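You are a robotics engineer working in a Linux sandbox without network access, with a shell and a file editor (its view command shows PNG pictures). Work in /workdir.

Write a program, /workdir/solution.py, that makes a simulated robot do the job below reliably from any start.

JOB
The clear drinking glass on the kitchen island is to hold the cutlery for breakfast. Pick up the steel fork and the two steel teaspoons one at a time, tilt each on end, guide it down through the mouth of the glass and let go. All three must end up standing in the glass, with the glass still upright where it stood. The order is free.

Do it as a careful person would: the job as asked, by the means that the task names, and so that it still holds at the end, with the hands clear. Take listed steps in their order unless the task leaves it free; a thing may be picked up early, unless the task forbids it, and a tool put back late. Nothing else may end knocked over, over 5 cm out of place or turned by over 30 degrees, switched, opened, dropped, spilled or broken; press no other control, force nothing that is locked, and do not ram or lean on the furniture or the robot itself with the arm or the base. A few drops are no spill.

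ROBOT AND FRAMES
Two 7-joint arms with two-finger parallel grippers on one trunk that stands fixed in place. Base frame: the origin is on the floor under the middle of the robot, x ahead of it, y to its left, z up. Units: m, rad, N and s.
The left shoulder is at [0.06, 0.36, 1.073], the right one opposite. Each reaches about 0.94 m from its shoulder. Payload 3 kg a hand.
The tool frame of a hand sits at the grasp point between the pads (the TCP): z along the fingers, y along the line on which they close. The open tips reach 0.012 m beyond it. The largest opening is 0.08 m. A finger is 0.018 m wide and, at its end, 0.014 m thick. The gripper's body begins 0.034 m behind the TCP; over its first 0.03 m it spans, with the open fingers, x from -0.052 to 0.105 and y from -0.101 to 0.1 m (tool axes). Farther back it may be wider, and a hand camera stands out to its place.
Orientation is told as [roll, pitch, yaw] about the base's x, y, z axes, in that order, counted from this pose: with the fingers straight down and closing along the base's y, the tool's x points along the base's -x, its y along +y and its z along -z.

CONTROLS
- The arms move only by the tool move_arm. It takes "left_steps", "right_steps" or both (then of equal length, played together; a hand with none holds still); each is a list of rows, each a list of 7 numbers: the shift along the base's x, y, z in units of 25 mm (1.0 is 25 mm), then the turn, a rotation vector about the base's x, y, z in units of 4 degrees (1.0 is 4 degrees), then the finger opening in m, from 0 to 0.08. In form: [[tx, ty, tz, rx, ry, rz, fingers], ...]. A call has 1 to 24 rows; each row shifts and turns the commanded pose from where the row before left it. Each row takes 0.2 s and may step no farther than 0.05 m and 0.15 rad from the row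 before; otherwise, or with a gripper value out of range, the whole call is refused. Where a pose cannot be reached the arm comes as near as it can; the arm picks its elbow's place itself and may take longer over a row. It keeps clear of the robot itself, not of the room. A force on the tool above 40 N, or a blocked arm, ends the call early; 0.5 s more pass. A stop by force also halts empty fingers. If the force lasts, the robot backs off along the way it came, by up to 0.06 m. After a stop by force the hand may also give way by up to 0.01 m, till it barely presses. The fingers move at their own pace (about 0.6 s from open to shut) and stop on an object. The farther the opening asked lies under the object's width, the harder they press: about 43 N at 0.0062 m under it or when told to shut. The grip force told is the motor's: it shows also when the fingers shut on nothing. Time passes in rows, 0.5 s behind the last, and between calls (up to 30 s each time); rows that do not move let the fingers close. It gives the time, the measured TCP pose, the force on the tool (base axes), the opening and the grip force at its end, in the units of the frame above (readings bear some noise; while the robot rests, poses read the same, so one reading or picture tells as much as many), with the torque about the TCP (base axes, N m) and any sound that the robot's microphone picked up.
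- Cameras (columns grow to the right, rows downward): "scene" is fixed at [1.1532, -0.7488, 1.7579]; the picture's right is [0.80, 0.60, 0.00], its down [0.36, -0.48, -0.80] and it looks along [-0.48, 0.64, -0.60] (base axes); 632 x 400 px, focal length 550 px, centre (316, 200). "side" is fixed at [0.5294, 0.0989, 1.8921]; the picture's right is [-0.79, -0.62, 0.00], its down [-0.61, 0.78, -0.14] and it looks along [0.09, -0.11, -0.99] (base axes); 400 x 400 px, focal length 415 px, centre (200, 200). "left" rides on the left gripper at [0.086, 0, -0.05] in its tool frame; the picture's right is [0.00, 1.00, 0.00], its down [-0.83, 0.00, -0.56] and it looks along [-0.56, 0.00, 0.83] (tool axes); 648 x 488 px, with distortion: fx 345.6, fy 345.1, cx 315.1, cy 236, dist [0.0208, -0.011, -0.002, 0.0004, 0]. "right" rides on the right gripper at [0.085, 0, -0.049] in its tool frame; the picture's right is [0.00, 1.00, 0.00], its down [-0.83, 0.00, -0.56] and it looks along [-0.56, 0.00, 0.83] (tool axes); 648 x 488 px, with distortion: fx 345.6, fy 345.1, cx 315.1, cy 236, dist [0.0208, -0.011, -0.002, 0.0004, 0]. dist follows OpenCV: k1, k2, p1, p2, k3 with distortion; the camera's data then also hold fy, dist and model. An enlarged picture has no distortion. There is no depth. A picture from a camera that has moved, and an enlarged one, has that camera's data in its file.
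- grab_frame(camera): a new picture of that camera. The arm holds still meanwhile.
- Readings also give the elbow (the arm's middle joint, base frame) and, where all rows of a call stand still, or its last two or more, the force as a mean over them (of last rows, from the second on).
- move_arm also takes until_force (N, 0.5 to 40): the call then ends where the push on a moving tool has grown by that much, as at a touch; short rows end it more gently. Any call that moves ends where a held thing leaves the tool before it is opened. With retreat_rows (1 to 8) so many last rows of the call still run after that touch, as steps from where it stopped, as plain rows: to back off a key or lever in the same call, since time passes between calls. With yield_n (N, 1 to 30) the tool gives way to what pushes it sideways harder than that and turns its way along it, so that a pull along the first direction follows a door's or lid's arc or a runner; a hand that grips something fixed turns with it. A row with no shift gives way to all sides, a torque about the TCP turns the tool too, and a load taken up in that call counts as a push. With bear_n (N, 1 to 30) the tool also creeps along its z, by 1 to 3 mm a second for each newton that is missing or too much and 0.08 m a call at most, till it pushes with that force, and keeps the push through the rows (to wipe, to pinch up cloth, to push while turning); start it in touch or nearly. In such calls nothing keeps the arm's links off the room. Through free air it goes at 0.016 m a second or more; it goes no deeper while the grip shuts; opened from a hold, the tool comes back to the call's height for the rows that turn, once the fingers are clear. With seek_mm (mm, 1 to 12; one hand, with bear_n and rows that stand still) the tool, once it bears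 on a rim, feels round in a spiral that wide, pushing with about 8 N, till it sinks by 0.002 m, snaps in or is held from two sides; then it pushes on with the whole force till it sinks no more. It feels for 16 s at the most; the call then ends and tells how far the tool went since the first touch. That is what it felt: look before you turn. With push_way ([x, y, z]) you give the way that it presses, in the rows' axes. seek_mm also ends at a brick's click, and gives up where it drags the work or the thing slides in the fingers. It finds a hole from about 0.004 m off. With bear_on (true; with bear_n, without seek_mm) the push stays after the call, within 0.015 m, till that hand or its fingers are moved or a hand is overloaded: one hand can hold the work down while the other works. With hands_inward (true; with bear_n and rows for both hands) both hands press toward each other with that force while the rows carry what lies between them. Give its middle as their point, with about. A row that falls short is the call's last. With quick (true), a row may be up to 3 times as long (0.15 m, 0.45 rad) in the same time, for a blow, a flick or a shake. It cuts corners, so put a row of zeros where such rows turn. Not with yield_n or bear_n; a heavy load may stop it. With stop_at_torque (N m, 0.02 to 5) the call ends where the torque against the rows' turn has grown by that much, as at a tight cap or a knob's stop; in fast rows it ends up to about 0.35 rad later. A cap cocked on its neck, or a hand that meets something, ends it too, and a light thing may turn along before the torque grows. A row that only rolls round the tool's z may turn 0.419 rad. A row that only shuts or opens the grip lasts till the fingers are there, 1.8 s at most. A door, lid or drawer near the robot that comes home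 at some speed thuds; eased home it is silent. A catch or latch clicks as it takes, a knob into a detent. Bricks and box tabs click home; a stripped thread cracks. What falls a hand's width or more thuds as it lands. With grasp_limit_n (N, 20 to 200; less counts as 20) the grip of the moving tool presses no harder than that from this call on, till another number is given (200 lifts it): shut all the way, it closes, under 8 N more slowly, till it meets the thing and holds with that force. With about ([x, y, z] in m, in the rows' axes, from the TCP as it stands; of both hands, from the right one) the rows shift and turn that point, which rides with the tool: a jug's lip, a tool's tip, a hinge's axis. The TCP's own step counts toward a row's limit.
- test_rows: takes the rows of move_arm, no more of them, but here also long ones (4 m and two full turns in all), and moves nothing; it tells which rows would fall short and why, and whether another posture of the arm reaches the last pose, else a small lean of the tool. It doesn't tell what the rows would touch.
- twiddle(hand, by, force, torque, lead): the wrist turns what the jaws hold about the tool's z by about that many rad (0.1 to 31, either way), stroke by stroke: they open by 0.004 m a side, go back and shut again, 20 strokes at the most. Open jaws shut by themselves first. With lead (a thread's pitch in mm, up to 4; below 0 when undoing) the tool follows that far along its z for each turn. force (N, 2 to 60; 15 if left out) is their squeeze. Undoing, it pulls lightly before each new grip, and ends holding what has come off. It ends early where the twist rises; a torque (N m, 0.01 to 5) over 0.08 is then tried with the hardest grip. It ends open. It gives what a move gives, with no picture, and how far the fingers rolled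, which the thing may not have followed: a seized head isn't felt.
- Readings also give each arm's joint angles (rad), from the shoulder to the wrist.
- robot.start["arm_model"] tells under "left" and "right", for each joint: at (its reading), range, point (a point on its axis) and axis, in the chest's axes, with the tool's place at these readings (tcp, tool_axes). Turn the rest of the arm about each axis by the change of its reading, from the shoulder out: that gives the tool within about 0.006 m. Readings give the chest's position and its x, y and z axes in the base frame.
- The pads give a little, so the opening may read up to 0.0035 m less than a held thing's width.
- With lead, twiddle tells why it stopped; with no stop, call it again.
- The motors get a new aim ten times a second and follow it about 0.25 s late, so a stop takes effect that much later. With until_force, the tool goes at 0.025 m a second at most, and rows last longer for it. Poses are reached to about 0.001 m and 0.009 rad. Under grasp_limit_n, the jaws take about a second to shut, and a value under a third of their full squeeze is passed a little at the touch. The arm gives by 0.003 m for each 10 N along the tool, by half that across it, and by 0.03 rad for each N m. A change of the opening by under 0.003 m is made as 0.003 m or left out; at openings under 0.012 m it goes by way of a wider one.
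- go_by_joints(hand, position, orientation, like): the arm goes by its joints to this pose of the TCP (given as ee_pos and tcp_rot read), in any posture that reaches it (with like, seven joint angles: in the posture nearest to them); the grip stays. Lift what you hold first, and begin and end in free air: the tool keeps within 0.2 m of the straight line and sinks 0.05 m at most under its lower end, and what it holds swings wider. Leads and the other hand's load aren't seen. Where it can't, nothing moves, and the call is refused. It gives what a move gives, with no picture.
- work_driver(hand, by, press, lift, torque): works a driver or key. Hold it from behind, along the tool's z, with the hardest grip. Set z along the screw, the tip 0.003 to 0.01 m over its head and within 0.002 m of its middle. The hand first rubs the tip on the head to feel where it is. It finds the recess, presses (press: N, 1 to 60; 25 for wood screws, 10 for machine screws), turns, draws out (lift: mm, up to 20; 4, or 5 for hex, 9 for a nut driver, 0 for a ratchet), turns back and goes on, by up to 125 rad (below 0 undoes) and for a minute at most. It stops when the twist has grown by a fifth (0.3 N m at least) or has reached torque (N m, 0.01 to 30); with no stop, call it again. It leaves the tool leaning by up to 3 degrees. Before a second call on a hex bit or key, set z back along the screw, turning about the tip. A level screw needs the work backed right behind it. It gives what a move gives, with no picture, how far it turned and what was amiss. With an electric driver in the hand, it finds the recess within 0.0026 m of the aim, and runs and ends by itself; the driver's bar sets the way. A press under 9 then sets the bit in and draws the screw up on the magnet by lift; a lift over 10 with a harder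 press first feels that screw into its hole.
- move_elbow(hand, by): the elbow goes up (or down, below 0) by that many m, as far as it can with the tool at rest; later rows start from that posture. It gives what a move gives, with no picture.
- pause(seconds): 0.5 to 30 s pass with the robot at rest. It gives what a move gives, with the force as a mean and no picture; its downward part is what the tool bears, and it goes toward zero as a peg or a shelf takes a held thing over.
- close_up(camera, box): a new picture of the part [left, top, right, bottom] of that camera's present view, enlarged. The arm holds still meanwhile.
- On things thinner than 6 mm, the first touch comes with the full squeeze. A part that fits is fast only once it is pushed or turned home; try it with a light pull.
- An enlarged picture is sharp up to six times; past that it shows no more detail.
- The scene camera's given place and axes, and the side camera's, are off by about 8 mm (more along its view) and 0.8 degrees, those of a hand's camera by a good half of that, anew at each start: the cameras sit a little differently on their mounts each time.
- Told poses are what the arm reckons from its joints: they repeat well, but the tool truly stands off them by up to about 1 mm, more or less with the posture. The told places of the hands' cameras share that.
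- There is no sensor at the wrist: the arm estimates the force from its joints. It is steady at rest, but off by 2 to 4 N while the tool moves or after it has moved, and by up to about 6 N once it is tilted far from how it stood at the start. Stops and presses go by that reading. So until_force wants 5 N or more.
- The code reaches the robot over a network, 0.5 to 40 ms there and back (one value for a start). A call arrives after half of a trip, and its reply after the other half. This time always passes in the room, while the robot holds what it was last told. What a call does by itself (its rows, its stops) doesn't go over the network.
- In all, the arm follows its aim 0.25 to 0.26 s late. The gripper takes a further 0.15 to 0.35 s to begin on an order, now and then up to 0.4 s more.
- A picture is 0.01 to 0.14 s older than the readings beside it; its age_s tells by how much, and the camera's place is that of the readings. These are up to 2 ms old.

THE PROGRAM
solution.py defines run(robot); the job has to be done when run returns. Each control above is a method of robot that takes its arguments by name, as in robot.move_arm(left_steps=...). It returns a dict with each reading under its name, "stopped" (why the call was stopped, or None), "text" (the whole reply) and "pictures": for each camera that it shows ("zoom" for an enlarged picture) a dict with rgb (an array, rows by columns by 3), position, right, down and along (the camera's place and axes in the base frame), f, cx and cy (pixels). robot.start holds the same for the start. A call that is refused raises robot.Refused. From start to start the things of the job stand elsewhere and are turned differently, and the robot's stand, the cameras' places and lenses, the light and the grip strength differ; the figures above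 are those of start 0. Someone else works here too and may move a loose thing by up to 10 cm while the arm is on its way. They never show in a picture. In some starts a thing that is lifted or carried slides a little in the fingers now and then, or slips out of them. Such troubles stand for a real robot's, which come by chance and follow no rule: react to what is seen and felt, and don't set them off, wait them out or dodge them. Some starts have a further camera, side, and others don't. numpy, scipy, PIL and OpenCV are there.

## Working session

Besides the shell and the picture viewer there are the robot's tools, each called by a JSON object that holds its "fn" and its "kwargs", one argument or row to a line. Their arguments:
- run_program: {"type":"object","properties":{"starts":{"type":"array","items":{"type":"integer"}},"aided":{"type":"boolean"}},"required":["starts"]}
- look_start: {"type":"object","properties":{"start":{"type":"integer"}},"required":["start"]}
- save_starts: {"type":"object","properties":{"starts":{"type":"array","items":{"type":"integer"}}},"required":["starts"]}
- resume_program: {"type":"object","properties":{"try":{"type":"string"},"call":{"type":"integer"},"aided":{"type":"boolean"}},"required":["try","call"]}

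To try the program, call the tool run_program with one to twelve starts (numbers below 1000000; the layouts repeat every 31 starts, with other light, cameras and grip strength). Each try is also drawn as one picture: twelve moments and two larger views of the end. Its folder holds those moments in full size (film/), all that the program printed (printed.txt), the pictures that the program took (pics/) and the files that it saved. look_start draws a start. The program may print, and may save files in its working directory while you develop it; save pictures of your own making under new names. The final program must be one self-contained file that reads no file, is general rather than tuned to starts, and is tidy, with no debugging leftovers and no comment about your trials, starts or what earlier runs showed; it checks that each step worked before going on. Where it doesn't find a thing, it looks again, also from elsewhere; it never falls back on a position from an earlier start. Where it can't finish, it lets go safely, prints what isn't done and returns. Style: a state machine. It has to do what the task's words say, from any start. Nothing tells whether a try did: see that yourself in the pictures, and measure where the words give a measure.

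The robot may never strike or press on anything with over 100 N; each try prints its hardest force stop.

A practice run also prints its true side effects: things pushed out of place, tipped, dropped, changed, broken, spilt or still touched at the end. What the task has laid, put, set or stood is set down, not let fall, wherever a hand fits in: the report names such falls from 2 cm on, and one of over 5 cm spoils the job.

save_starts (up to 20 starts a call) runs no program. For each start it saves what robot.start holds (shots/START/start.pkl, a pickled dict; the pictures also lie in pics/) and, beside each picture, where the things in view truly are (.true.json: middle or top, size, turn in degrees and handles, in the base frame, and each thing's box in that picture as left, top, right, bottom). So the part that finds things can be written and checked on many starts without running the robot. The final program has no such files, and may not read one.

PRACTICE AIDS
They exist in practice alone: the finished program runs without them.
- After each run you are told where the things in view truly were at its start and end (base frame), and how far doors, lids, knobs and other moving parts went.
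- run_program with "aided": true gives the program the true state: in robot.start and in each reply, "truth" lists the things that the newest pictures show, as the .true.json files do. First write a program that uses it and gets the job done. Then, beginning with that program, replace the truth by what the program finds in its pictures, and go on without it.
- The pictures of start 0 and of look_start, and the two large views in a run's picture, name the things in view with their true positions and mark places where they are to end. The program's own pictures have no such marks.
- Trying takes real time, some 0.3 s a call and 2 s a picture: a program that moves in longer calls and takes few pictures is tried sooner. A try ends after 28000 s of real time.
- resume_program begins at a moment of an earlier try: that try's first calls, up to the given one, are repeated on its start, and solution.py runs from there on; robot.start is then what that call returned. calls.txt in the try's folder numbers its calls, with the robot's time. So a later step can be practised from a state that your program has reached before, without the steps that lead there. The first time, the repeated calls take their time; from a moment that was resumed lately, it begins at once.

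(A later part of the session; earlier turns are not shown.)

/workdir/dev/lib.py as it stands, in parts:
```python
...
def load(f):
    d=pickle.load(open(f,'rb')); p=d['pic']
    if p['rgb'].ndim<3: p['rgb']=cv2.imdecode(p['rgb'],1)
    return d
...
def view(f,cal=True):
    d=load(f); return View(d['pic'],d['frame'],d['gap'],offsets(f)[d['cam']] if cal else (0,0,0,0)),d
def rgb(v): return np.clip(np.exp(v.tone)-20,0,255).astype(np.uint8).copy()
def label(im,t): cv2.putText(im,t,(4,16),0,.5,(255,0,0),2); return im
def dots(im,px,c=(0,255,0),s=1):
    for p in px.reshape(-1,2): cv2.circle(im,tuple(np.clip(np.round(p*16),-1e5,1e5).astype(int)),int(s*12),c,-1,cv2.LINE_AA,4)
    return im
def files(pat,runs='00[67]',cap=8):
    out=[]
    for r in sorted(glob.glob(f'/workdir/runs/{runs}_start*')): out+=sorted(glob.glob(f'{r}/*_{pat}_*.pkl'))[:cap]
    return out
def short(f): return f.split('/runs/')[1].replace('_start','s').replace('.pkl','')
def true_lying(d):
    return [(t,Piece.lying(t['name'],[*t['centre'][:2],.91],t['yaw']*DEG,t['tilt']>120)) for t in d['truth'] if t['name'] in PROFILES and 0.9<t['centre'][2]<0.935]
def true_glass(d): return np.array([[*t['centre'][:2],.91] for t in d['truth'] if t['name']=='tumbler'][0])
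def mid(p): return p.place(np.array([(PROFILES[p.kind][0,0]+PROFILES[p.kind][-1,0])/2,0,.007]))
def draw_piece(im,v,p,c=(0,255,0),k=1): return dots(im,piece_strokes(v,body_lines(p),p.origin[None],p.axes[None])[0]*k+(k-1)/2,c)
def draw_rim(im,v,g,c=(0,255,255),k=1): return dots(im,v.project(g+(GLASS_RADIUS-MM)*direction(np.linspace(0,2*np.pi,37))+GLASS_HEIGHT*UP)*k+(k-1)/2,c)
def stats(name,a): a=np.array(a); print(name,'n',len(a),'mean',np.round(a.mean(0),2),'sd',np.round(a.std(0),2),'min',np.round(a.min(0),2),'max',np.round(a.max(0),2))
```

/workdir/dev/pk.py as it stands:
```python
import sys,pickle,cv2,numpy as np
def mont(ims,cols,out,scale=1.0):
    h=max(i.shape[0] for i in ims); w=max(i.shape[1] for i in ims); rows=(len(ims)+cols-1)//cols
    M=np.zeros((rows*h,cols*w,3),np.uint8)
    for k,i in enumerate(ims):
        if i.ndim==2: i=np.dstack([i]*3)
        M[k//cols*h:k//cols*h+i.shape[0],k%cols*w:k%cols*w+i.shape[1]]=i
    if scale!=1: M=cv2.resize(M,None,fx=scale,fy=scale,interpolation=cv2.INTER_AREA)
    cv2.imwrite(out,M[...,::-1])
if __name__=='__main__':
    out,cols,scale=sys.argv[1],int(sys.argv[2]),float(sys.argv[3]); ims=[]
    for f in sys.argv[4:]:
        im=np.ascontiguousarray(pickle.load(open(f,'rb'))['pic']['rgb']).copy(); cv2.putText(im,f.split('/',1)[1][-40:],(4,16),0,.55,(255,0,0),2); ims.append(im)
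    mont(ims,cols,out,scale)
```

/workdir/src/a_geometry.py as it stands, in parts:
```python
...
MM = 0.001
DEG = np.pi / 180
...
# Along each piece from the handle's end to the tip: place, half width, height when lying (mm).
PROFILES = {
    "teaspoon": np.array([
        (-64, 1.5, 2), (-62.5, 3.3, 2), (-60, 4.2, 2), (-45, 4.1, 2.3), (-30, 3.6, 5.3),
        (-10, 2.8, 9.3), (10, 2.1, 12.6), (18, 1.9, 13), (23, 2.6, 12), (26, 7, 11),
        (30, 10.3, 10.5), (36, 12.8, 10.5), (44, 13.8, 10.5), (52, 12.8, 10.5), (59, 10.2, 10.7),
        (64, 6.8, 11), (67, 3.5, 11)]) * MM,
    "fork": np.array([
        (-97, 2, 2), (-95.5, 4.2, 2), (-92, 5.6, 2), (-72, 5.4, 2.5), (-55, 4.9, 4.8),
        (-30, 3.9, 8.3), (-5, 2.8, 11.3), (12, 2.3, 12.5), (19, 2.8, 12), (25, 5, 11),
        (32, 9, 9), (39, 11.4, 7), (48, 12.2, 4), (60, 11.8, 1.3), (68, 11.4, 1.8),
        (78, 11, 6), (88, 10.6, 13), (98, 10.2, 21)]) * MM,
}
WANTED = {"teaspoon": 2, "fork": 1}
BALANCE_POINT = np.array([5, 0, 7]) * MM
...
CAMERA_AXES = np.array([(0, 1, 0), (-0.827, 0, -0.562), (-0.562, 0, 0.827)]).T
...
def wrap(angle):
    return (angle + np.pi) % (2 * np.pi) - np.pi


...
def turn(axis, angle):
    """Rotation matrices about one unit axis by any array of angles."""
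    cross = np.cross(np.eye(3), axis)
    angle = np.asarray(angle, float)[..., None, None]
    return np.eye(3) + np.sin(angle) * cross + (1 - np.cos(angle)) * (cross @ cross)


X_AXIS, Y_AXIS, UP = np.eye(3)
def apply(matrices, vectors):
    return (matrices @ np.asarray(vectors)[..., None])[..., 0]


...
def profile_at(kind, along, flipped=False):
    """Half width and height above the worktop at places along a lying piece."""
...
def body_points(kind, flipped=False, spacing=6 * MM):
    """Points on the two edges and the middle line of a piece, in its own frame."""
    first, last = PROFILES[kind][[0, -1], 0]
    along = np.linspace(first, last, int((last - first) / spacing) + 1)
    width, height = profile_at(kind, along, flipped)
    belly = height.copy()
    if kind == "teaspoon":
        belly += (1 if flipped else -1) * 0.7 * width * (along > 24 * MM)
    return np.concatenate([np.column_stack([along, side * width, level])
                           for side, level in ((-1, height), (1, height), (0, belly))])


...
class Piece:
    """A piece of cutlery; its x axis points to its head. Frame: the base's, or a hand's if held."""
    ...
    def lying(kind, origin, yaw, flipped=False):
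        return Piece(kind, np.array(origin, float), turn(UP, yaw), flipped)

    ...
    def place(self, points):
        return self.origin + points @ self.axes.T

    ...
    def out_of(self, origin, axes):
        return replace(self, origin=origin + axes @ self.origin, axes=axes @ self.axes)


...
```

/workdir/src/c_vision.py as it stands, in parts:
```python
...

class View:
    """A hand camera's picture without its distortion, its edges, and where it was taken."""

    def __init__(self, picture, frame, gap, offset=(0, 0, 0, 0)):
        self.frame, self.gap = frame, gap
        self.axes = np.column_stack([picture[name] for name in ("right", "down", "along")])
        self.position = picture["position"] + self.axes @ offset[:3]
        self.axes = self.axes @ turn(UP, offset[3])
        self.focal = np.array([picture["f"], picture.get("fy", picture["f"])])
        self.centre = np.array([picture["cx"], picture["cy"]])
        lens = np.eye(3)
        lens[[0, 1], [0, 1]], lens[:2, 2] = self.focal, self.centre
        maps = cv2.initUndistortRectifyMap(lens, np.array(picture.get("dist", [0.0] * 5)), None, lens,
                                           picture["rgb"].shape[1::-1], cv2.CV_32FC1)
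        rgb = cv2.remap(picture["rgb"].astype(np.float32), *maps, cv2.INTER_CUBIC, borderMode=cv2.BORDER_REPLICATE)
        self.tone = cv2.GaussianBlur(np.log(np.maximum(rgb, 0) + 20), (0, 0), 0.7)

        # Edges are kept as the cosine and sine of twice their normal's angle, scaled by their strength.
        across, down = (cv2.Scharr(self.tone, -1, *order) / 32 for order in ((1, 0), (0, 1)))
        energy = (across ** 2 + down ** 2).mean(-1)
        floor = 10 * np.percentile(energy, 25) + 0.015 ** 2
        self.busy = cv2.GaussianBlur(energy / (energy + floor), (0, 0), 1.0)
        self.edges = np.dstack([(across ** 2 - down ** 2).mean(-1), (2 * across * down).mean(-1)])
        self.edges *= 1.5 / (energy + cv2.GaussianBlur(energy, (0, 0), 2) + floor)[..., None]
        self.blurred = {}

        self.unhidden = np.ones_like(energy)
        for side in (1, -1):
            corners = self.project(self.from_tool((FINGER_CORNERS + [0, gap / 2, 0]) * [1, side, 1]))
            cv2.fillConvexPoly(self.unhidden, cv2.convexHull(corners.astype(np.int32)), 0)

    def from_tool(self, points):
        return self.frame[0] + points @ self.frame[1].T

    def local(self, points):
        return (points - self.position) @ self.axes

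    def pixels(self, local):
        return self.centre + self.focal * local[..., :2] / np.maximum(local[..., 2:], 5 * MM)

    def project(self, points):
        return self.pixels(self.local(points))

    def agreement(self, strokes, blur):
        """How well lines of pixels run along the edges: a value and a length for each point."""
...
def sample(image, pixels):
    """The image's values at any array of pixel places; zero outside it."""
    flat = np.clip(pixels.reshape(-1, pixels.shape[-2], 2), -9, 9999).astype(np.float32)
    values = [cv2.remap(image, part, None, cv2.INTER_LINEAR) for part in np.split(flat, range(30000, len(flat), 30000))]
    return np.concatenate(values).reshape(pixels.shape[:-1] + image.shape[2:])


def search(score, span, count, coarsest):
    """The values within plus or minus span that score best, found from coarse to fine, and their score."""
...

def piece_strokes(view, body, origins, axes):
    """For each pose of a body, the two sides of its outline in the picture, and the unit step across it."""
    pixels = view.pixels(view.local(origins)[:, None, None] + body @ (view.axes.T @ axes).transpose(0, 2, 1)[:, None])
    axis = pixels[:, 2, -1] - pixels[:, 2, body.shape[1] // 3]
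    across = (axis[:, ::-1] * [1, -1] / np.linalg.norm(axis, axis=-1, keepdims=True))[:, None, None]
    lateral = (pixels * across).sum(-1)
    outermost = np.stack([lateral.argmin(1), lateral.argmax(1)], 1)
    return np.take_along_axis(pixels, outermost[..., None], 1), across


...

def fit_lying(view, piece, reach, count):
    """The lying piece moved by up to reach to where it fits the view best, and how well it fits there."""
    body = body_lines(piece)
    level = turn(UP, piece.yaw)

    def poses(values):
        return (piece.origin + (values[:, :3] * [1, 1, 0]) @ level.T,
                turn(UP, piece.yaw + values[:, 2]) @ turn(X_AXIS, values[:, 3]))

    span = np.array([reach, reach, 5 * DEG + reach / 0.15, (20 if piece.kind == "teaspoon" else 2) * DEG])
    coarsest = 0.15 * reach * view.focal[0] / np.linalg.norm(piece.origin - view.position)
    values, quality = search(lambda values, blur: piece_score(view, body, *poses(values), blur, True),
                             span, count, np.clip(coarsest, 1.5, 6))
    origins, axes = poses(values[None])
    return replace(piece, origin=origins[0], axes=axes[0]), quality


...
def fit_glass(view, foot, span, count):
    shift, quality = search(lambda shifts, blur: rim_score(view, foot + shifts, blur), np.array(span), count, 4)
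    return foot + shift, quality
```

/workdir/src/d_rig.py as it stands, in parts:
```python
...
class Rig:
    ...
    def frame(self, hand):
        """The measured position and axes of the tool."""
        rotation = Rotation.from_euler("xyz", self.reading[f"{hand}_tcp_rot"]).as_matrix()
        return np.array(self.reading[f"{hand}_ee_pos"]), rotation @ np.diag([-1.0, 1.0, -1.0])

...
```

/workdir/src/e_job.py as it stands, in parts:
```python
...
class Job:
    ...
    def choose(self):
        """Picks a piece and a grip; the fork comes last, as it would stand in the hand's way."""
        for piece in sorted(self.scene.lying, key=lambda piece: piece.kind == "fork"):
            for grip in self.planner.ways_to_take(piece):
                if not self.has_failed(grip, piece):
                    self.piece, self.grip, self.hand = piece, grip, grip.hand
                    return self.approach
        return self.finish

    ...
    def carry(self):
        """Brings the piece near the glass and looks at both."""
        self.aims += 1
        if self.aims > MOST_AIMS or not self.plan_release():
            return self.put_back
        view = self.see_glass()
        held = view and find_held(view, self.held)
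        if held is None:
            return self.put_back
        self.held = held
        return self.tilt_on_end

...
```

View /workdir/v/a.png

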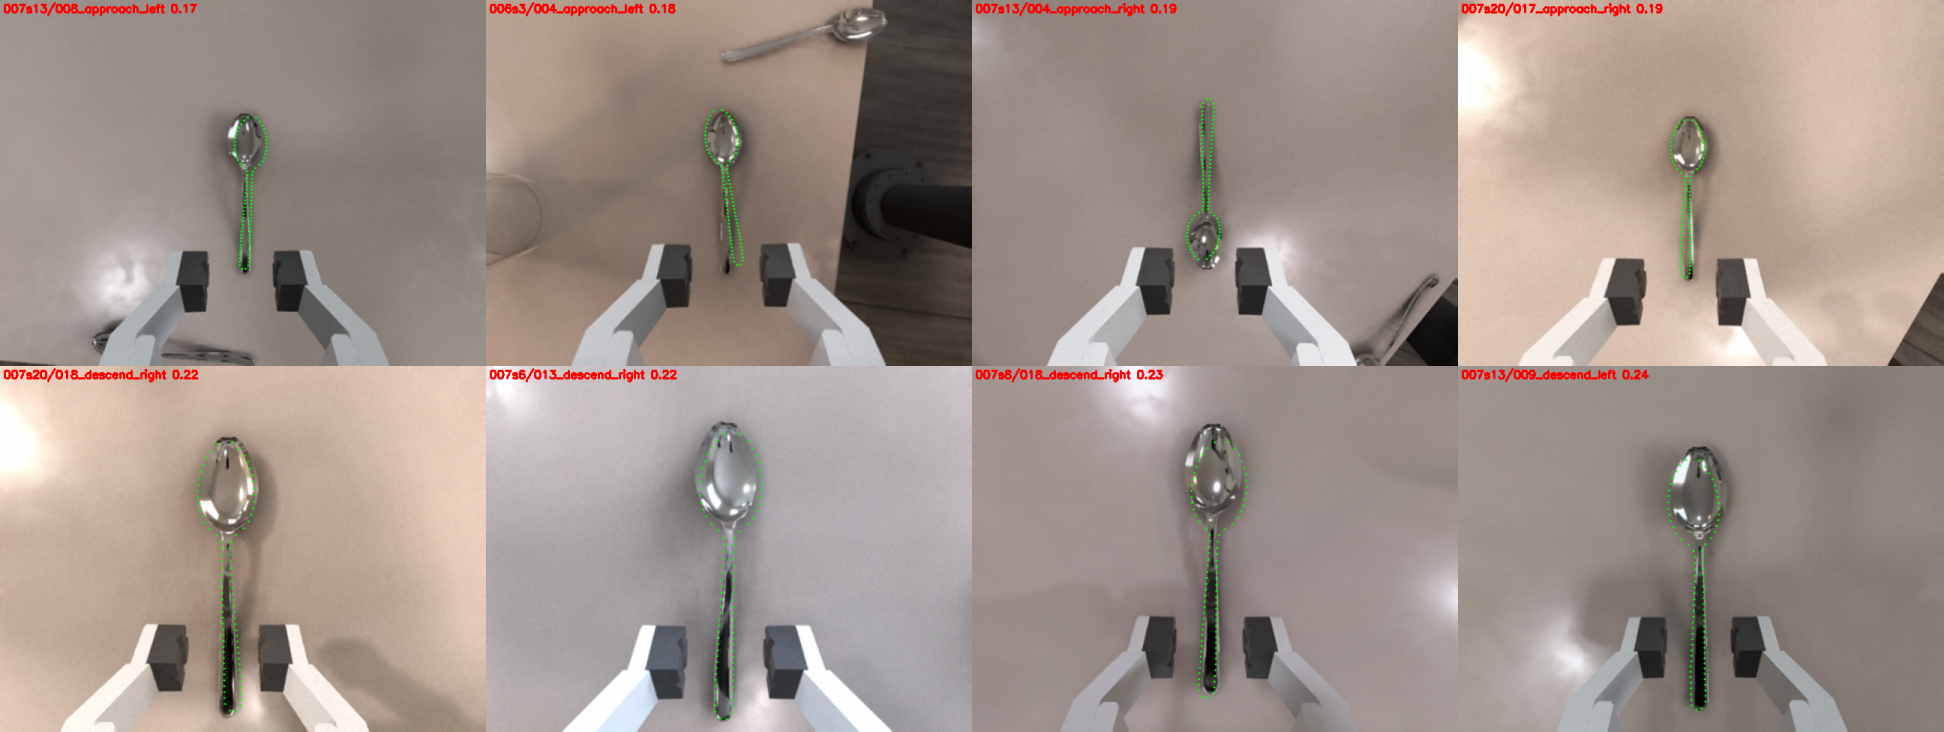

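```bash
cd /workdir && cat > /tmp/t.py <<'EOF'
import sys; sys.path.insert(0,'dev')
import lib; from lib import *
ims=[]
for kind,st in (('teaspoon','descend'),('teaspoon','approach'),('fork','descend'),('fork','approach')):
    S=np.arange(-105,105,.125)*MM; Y=np.arange(-18,18,.125)*MM; ss,yy=np.meshgrid(S,Y); hh=profile_at(kind,ss)[1]
    P=np.dstack([ss,yy,hh]); acc=0; w=0; one=None; n=0
    for f in files(st,cap=6):
        d=load(f); k,o,a,fl=d['piece']
        c=[(t,p) for t,p in true_lying(d) if p.kind==k==kind and np.linalg.norm(p.origin-o)<.005 and t['tilt']<2]
        if not c: continue
        v,d=view(f); px=v.project(c[0][1].place(P)); m=sample(v.unhidden,px); acc=acc+sample(v.busy,px)*m; w=w+m; n+=1
        if one is None and c[0][1].axes[:,0]@v.frame[1][:,0]>.5: one=sample(rgb(v),px)
    print(kind,st,n,c and c[0][0])
    for im in ([one] if st=='descend' else [])+[np.dstack([(255*acc/np.maximum(w,1)).astype(np.uint8)]*3)]:
        im=im.copy(); b=body_points(kind,False,2*MM); dots(im,(b[:len(b)*2//3,:2]-[S[0],Y[0]])/.125/MM,s=2)
        for x in range(-100,101,10): cv2.putText(im,str(x),(int((x+105)*8)-8,12),0,.4,(255,0,0)); cv2.line(im,(int((x+105)*8),14),(int((x+105)*8),24),(255,0,0))
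        ims.append(im)
mont(ims,1,'v/a.png',0.9)
EOF
python3 /tmp/t.py
```

```text
teaspoon descend 40 []
teaspoon approach 44 []
fork descend 12 []
fork approach 13 []
```

View /workdir/v/a.png

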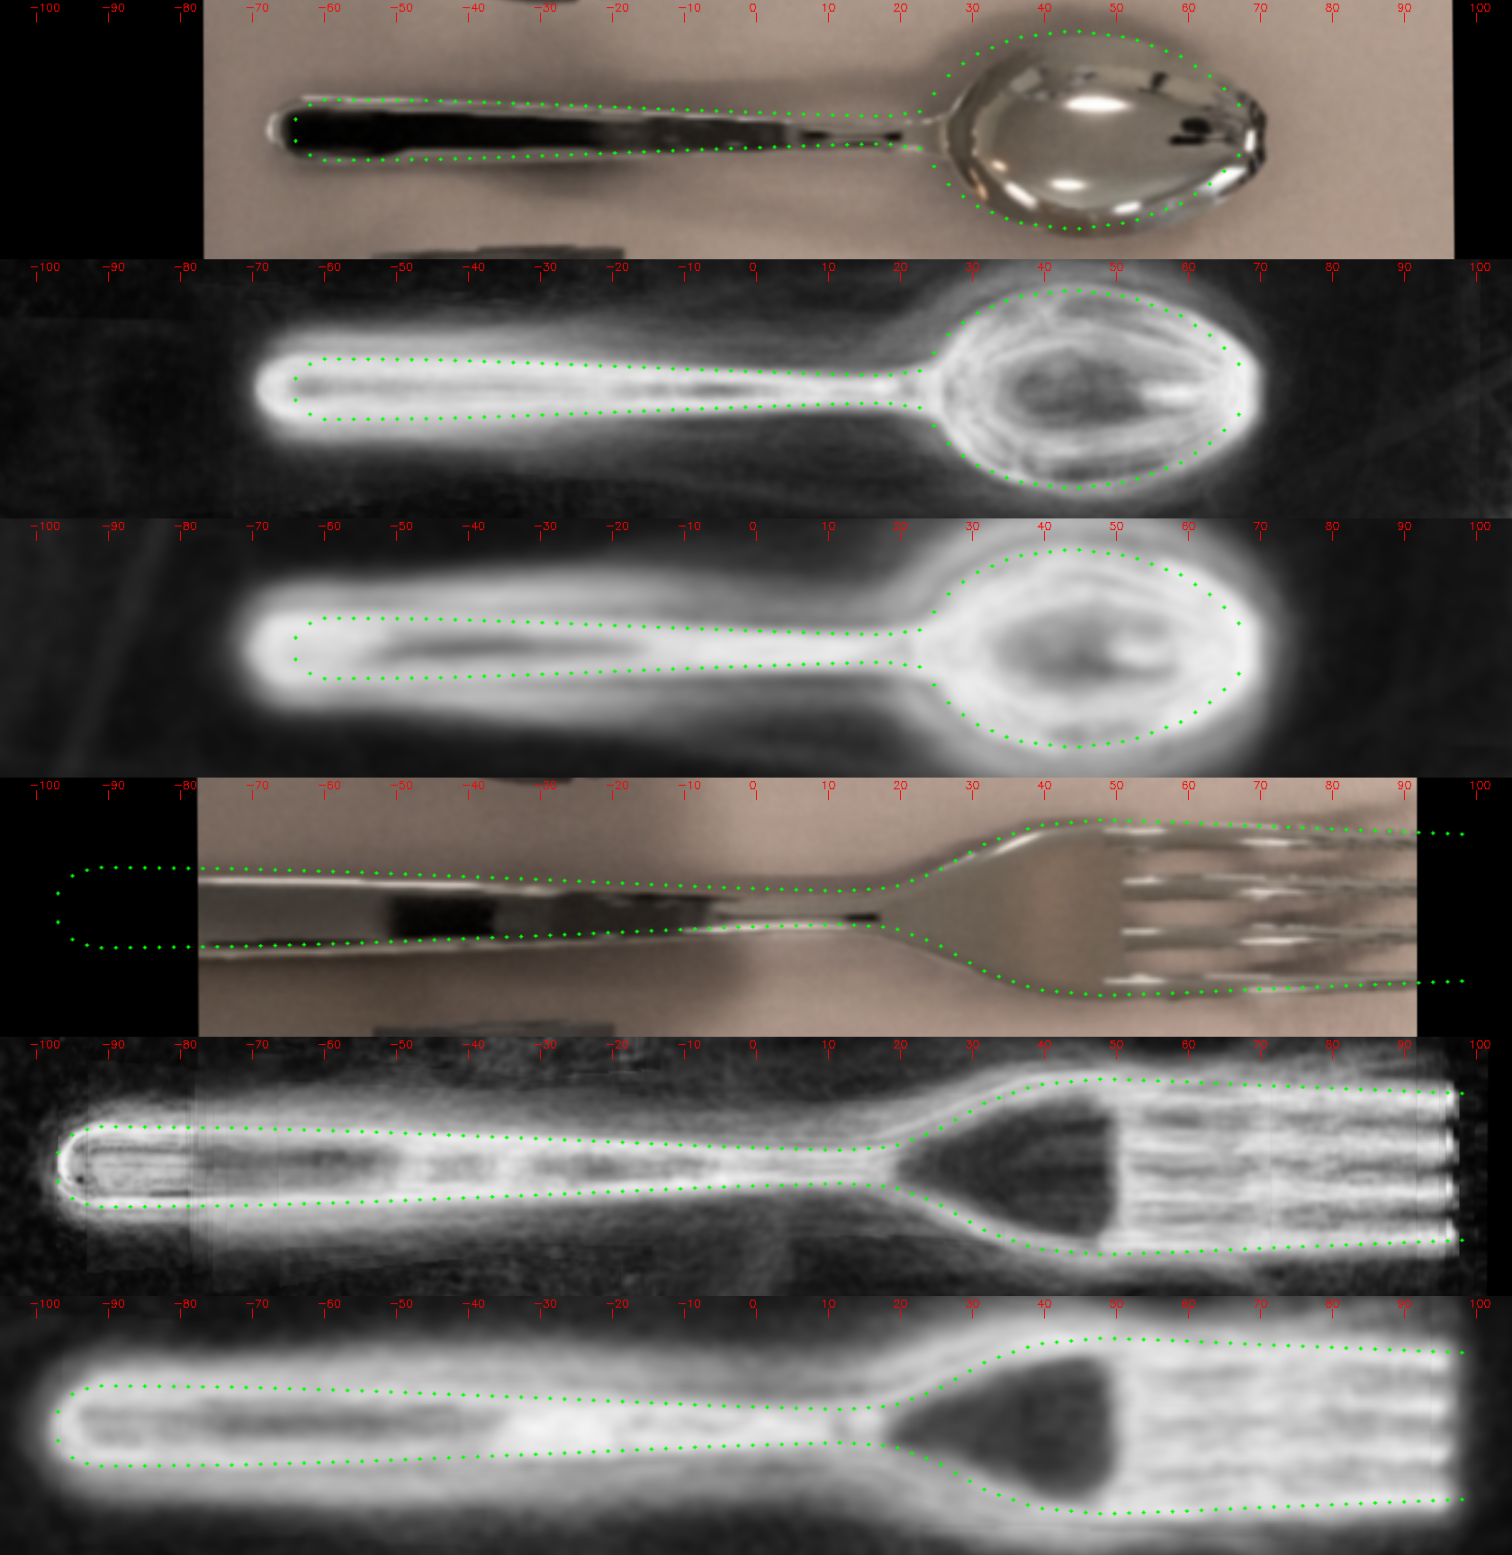

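```bash
cd /workdir && grep -h -A12 teaspoon shots/0/pics/*left.true.json | tr -d ' \n' | cut -c1-300; echo; python3 - <<'EOF'
import json,glob
S=set()
for f in glob.glob('/workdir/shots/*/pics/*left.true.json'):
    j=json.load(open(f)); j=j if isinstance(j,list) else j.get('things',j)
    for t in j:
        if t['name'] in('teaspoon','fork','tumbler'): S.add((t['name'],tuple(t['size'])))
print(S)
a=open('/workdir/src/a_geometry.py').read()
old=a[a.index('PROFILES = {'):a.index('WANTED =')]
new='''PROFILES = {
    "teaspoon": np.array([
        (-68, 0, 2), (-67.5, 1.7, 2), (-66, 3.2, 2), (-63, 4.2, 2), (-45, 4.1, 2.3), (-30, 3.6, 5.3),
        (-10, 2.8, 9.3), (10, 2.1, 12.6), (18, 1.9, 13), (24, 2.2, 12), (26, 4.5, 11.3), (28, 7.6, 11),
        (31, 10.3, 10.5), (37, 12.9, 10.5), (45, 13.8, 10.5), (53, 12.6, 10.5), (60, 9.9, 10.7),
        (65, 6.6, 11), (68.5, 3.4, 11), (69, 0, 11)]) * MM,
    "fork": np.array([
        (-97, 0, 2), (-96.5, 2.2, 2), (-95, 4.2, 2), (-92, 5.6, 2), (-72, 5.4, 2.5), (-55, 4.9, 4.8),
        (-30, 3.9, 8.3), (-5, 2.8, 11.3), (12, 2.3, 12.5), (19, 2.8, 12), (25, 5, 11),
        (32, 9, 9), (39, 11.4, 7), (48, 12.2, 4), (60, 11.8, 1.3), (68, 11.4, 1.8),
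        (78, 11, 6), (88, 10.6, 13), (96.9, 10.2, 20), (97, 0, 20)]) * MM,
}
'''
a=a.replace(old,new)
old=a[a.index('    first, last = PROFILES[kind][[0, -1], 0]'):a.index('    belly = height.copy()')]
new='''    places, widths, _ = PROFILES[kind].T
    way = np.r_[0, np.cumsum(np.hypot(np.diff(places), np.diff(widths)))]
    along = np.interp(np.linspace(0, way[-1], int(way[-1] / spacing) + 1), way, places)
    width, height = profile_at(kind, along, flipped)
'''
a=a.replace(old,new)
old=a[a.index('    belly = height.copy()'):a.index('    return np.concatenate([np.column_stack([along, side')]
new='''    hollow = 0.7 * width * (along > 24 * MM) * (kind == "teaspoon")
    belly = height + (1 if flipped else -1) * np.maximum(hollow, 1.7 * MM)
'''
a=a.replace(old,new)
open('/workdir/src/a_geometry.py','w').write(a)
s=open('/workdir/src/c_vision.py').read()
old=s[s.index('def piece_strokes'):s.index('def fit_lying')]
new='''def piece_strokes(view, outline, origins, axes):
    """For each pose of a piece, its outline in the picture."""
    return view.pixels(view.local(origins)[:, None] + outline @ (view.axes.T @ axes).transpose(0, 2, 1))


def piece_score(view, outline, origins, axes, blur, on_worktop):
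    """How well each pose's outline runs along edges and, for a lying piece, how bare it is around it."""
    strokes = piece_strokes(view, outline, origins, axes)
    values, lengths = view.agreement(strokes, blur)
    if on_worktop:
        run = np.gradient(strokes, axis=1) / lengths[..., None]
        outward = (2.5 + blur) * run[..., ::-1] * [1, -1]
        values += A * sample(view.busy, strokes) - B * sample(view.busy, strokes + outward)
    weights = lengths * sample(view.unhidden, strokes)
    return (values * weights).sum(1) / np.maximum(weights.sum(1), 0.4 * lengths.sum(1))

A, B = 0.5, 0.7
def body_lines(piece):
    """The outline of a piece in its own frame."""
    right, left, _ = body_points(piece.kind, piece.flipped, 2.5 * MM).reshape(3, -1, 3)
    return np.concatenate([left, right[-2::-1]])


'''
s=s.replace(old,new)
s=s.replace('''        self.busy = cv2.GaussianBlur(energy / (energy + floor), (0, 0), 1.0)
''','''        sharp = sum((part - cv2.GaussianBlur(part, (0, 0), SH)) ** 2 for part in (across, down)).mean(-1)
        self.busy = cv2.GaussianBlur(sharp / (sharp + floor), (0, 0), 0.8)
''').replace("class View:","SH=1.5\nclass View:")
open('/workdir/src/c_vision.py','w').write(s)
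EOF
cat > dev/t_lying.py <<'EOF'
import sys; sys.path.insert(0,'dev')
import lib; from lib import *
for a in sys.argv[1:]: exec('lib.'+a)
rng=np.random.default_rng(1); ims=[]
for st,reach in (('approach',.02),('descend',.014)):
    E={'fork':[],'teaspoon':[]}; W=[]; t0=time.time(); N=0; mv=[]; sf=0
    for f in files(st,cap=6):
        v,d=view(f); k,o,a,fl=d['piece']
        c=[(t,p) for t,p in true_lying(d) if p.kind==k and np.linalg.norm(p.origin-o)<.005]
        if not c:
            p,q=fit_lying(v,Piece(k,o,a,fl),reach,2400); mv.append(round(float(q),2)); continue
        t,tp=c[0]; g=Piece.lying(k,tp.origin+[*rng.uniform(-.5,.5,2)*reach,0],tp.yaw+rng.uniform(-4,4)*DEG)
        p,q=fit_lying(v,g,reach,2400); N+=1
        p2,q2=fit_lying(v,tp,.003,800); sf+=q2>q+.02
        e=(mid(p)-t['centre'])@tp.axes*1e3; roll=np.arcsin(p.axes[2,1])/DEG
        E[k].append([e[0],e[1],wrap(p.yaw-tp.yaw)/DEG,abs(roll)-t['tilt'],q]); W.append((-np.hypot(e[0]/2,e[1]),q,q2,f,p))
    print(st,round((time.time()-t0)/N,2),'moved',mv,'search failures',sf)
    for k in E: stats(k,E[k])
    for _,q,q2,f,p in sorted(W,key=lambda w:w[0])[:4]:
        v,d=view(f); ims.append(label(draw_piece(rgb(v),v,p),f'{short(f)} {q:.2f} {q2:.2f}')[:,:400][:, :])
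mont(ims,4,'v/a.png',0.9)
EOF
python3 dev/t_lying.py; python3 dev/t_lying.py A=0 B=1;  python3 dev/t_lying.py A=1 B=1
```

```text
{"time_s":0.0,"things":[{"name":"fork","centre":[0.767,0.208,0.921],"size":[0.195,0.025,0.022],"yaw":-32.0,"tilt":0,"foot_top_z":[0.91,0.932],"handles":[[0.744,0.222,0.917]],"box":[267,258,340,349]},{"name":"tumbler","centre":[0.77,0.041,0.956],"size":[0.08,0.078,0.092],"yaw":151.0,"tilt":0,"foot_to

{('teaspoon', (0.14, 0.029, 0.014)), ('fork', (0.195, 0.025, 0.022)), ('tumbler', (0.08, 0.078, 0.092))}
approach 0.22 moved [] search failures 0
fork n 13 mean [-0.89  0.16  0.27  1.13  0.63] sd [1.81 0.9  0.53 0.6  0.03] min [-5.88 -1.22 -0.48  0.44  0.57] max [1.95 1.7  1.31 2.   0.69]
teaspoon n 58 mean [0.22 0.24 0.51 3.75 0.56] sd [1.44 0.78 1.15 6.66 0.05] min [ -2.55  -1.52  -3.22 -14.94   0.47] max [ 3.03  2.17  2.53 18.49  0.66]
descend 0.15 moved [0.01, 0.03, 0.04, 0.06, 0.02, 0.14] search failures 0
fork n 12 mean [-1.    0.06  0.2   1.15  0.63] sd [1.92 0.8  0.26 0.73 0.03] min [-5.45 -1.23 -0.41  0.04  0.57] max [1.4  1.24 0.59 2.   0.69]
teaspoon n 53 mean [0.74 0.22 0.11 1.19 0.56] sd [1.06 0.71 0.55 4.36 0.05] min [-2.1  -1.01 -0.77 -8.37  0.44] max [ 2.79  1.74  1.53 14.95  0.73]
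approach 0.22 moved [] search failures 7
fork n 13 mean [-0.83  0.15  0.3   1.18  0.19] sd [2.   0.91 0.53 0.72 0.05] min [-6.23 -1.28 -0.47  0.13  0.13] max [2.05 1.73 1.32 1.99 0.27]
teaspoon n 58 mean [-0.85  0.14  0.02  4.4   0.12] sd [1.86 1.04 2.06 8.12 0.05] min [ -5.46  -2.01  -5.49 -15.83   0.02] max [ 3.89  4.33  3.37 20.    0.22]
descend 0.15 moved [-0.03, -0.0, 0.02, -0.01, -0.03, -0.02] search failures 1
fork n 12 mean [-0.62  0.05  0.31  1.08  0.15] sd [5.63 0.82 0.17 0.82 0.04] min [-5.48 -1.17  0.02  0.1   0.1 ] max [16.89  1.16  0.6   2.    0.22]
teaspoon n 53 mean [ 0.16 -0.45  0.4   2.7   0.12] sd [1.79 2.12 1.83 7.28 0.04] min [ -5.03  -9.94  -3.72 -11.14   0.03] max [ 3.25  2.13  6.11 20.    0.23]
approach 0.21 moved [] search failures 1
fork n 13 mean [-1.04  0.29  0.14  0.8   0.86] sd [1.79 1.02 0.42 0.67 0.05] min [-5.98 -1.23 -0.48  0.01  0.77] max [1.51 2.   0.89 1.99 0.94]
teaspoon n 58 mean [0.51 0.16 0.27 2.57 0.8 ] sd [1.37 0.79 1.05 6.06 0.06] min [ -2.61  -1.52  -3.2  -16.42   0.64] max [ 2.87  2.1   2.29 18.56  0.92]
descend 0.14 moved [0.02, 0.05, 0.09, 0.08, 0.03, 0.24] search failures 0
fork n 12 mean [-1.16  0.1   0.12  1.05  0.85] sd [1.88 0.75 0.24 0.54 0.04] min [-5.41 -1.21 -0.49  0.3   0.79] max [1.38 1.22 0.45 1.99 0.9 ]
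teaspoon n 53 mean [0.78 0.21 0.06 0.87 0.79] sd [1.06 0.68 0.52 3.4  0.06] min [-2.41 -0.97 -0.79 -6.51  0.63] max [ 2.71  1.89  1.56 10.09  1.  ]
```

```bash
cd /workdir && python3 - <<'EOF'
a=open('/workdir/src/a_geometry.py').read()
a=a.replace("(-68, 0, 2), (-67.5, 1.7, 2), (-66, 3.2, 2), (-63, 4.2, 2)","(-69, 0, 2), (-68.5, 1.7, 2), (-67, 3.2, 2), (-64, 4.2, 2)")
a=a.replace("(65, 6.6, 11), (68.5, 3.4, 11), (69, 0, 11)","(65, 6.8, 11), (69, 3.4, 11), (69.5, 0, 11)")
open('/workdir/src/a_geometry.py','w').write(a)
s=open('/workdir/src/c_vision.py').read()
s=s.replace("values += A * sample(view.busy, strokes) - B * sample(view.busy, strokes + outward)","values += sample(view.busy, strokes) - sample(view.busy, strokes + outward)").replace("\nA, B = 0.5, 0.7\n","\n\n").replace("SH=1.5\n","").replace("(0, 0), SH)","(0, 0), 1.5)")
s+='''

def fit_held(view, held, twist):
    """The held piece, twisted about its handle, then moved to where it fits the view best, and how well."""
    spine = body_points(held.kind, held.flipped, 2 * MM).reshape(3, -1, 3)[:2].mean(0)
    nearest = np.clip(np.linalg.norm(held.place(spine) - [0, 0, 6 * MM], axis=1).argmin(), 4, len(spine) - 5)
    pivot, ahead = held.place(spine[nearest]), held.axes @ (spine[nearest + 4] - spine[nearest - 4])
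    ahead = ahead * [1, 0, 1] / np.linalg.norm(ahead[::2])
    frame = np.array([ahead, Y_AXIS, np.cross(ahead, Y_AXIS)])

    def poses(values):
        turns = turn(frame[2], values[:, 5]) @ turn(Y_AXIS, values[:, 4]) @ turn(ahead, twist + values[:, 3])
        origins = apply(turns, held.origin - pivot + values[:, :1] * ahead) + pivot * [1, 0, 1]
        return origins + values[:, 1:3] @ frame[1:], turns @ held.axes

    outline = body_lines(held)
    facing = (turn(ahead, twist) @ held.axes)[:, 1] @ CAMERA_AXES[:, 2]
    if abs(facing) > 0.7:
        right, left, belly = body_points(held.kind, held.flipped, 2.5 * MM).reshape(3, -1, 3)
        outline = np.concatenate([left if facing > 0 else right, belly[-2::-1]])
    span = np.array([14 * MM, 2 * MM, 5 * MM, 22 * DEG, 18 * DEG, 3 * DEG])

    def score(values, blur):
        origins, axes = poses(values)
        fit = piece_score(view, outline, view.from_tool(origins), view.frame[1] @ axes, blur, False)
        return fit - 0.02 * np.abs(values / span).sum(1)

    values, quality = search(score, span, 6000, 3)
    origins, axes = poses(values[None])
    return replace(held, origin=origins[0], axes=axes[0]), quality
'''
s=s.replace('''    if on_worktop:
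        run = np.gradient(strokes, axis=1) / lengths[..., None]
        outward = (2.5 + blur) * run[..., ::-1] * [1, -1]
        values += sample(view.busy, strokes) - sample(view.busy, strokes + outward)
''','''    run = np.gradient(strokes, axis=1) / lengths[..., None]
    outward = (2.5 + blur) * run[..., ::-1] * [1, -1]
    values += (1 if on_worktop else HW) * (sample(view.busy, strokes) - sample(view.busy, strokes + outward))
''').replace("def piece_strokes","HW=0.5\ndef piece_strokes")
open('/workdir/src/c_vision.py','w').write(s)
EOF
cat > dev/t_glass.py <<'EOF'
import sys; sys.path.insert(0,'dev')
import lib; from lib import *
for a in sys.argv[1:]: exec('lib.'+a)
rng=np.random.default_rng(1); ims=[]
for st in ('look_into_glass','carry','confirm'):
    E=[]; W=[]; t0=time.time()
    for f in files(st,cap=6):
        v,d=view(f); g=true_glass(d)
        p,q=fit_glass(v,g+[*rng.uniform(-.012,.012,2),0],(.025,.025,.008),2400)
        E.append([*(p-g)*1e3,q]); W.append((-np.linalg.norm((p-g)[:2]),q,f,p))
    stats(f'{st} {(time.time()-t0)/len(E):.2f}',E)
    for _,q,f,p in sorted(W,key=lambda w:w[0])[:1]+sorted(W,key=lambda w:w[1])[:1]:
        v,d=view(f); ims.append(label(draw_rim(rgb(v),v,p),f'{short(f)} {q:.2f} {_*1e3:.1f}'))
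mont(ims,3,'v/a.png',0.8)
EOF
cat > dev/t_held.py <<'EOF'
import sys; sys.path.insert(0,'dev')
import lib; from lib import *
for a in sys.argv[1:]: exec('lib.'+a)
rng=np.random.default_rng(1); ims=[]
for st in ('carry','tilt_on_end'):
    E={'fork':[],'teaspoon':[]}; W=[]; t0=time.time()
    for f in files(st,cap=6):
        v,d=view(f); held=Piece(*d['held']); o,a=d['frame']
        t=min([t for t in d['truth'] if t['name']==held.kind],key=lambda t:np.linalg.norm(t['centre']-o))
        held.origin=held.origin+held.axes[:,0]*rng.uniform(-.006,.006)
        p,q=max([fit_held(v,held,tw*DEG) for tw in ((0,) if d['gap']>.0035 else (-90,90))],key=lambda r:r[1])
        w=p.out_of(o,a); c=w.place(np.array([0,0,t['size'][2]/2])); e=(c-t['centre'])@(a@held.axes)*1e3
        tilt=np.arccos(w.axes[2,2])/DEG; roll=np.arcsin(p.axes[1,2])/DEG
        E[held.kind].append([*e,tilt-t['tilt'],q]); W.append((-np.linalg.norm(e)-abs(tilt-t['tilt']),q,f,w,f"{np.round(e)} {tilt-t['tilt']:.0f} r{roll:.0f}"))
    print(st,(time.time()-t0)/len(W))
    for k in E: stats(k,E[k])
    for _,q,f,p,tx in sorted(W,key=lambda w:w[0])[:4]+sorted(W,key=lambda w:w[1])[:2]:
        v,d=view(f); im=draw_piece(rgb(v),v,p)[:,150:480].copy(); cv2.putText(im,f'{q:.2f} '+tx,(4,36),0,.5,(255,0,0),2); ims.append(label(im,short(f)))
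mont(ims,6,'v/b.png',0.95)
EOF
python3 dev/t_glass.py & python3 dev/t_held.py > /tmp/o; wait; cat /tmp/o
```

```text
look_into_glass 0.56 n 10 mean [-2.67 -0.3   2.26  0.68] sd [1.67 1.34 1.62 0.02] min [-6.13 -2.1  -0.7   0.62] max [0.1  1.62 4.69 0.7 ]
carry 0.08 n 30 mean [-1.81 -0.42  1.25  0.64] sd [1.84 1.63 1.88 0.04] min [-5.87 -5.02 -2.66  0.54] max [2.8  1.56 4.46 0.7 ]
confirm 0.08 n 30 mean [-2.74 -0.29  1.74  0.61] sd [1.77 1.52 1.57 0.04] min [-7.3  -4.1  -0.99  0.51] max [0.31 2.09 5.14 0.66]
carry 0.3943862199783325
fork n 10 mean [-1.06  0.21 -0.35 -2.98  0.76] sd [0.46 0.63 1.45 1.21 0.05] min [-1.75 -1.13 -2.64 -4.91  0.68] max [-0.31  1.19  2.36 -1.43  0.84]
teaspoon n 20 mean [ 1.08 -0.04  0.87  0.29  0.73] sd [0.74 0.56 1.21 2.31 0.07] min [ 0.02 -0.82 -1.84 -2.05  0.53] max [3.38 1.32 3.68 9.71 0.83]
tilt_on_end 0.22152647664470057
fork n 10 mean [-0.76 -0.03 -0.56 -2.44  0.72] sd [0.57 0.37 1.31 1.75 0.06] min [-1.89 -0.64 -3.43 -5.43  0.62] max [0.17 0.5  1.34 0.41 0.83]
teaspoon n 21 mean [ 1.01  0.08  0.7  -0.43  0.67] sd [0.5  0.58 0.65 1.26 0.07] min [ 0.28 -1.33 -1.45 -3.72  0.54] max [2.31 1.18 1.71 1.89 0.83]
```

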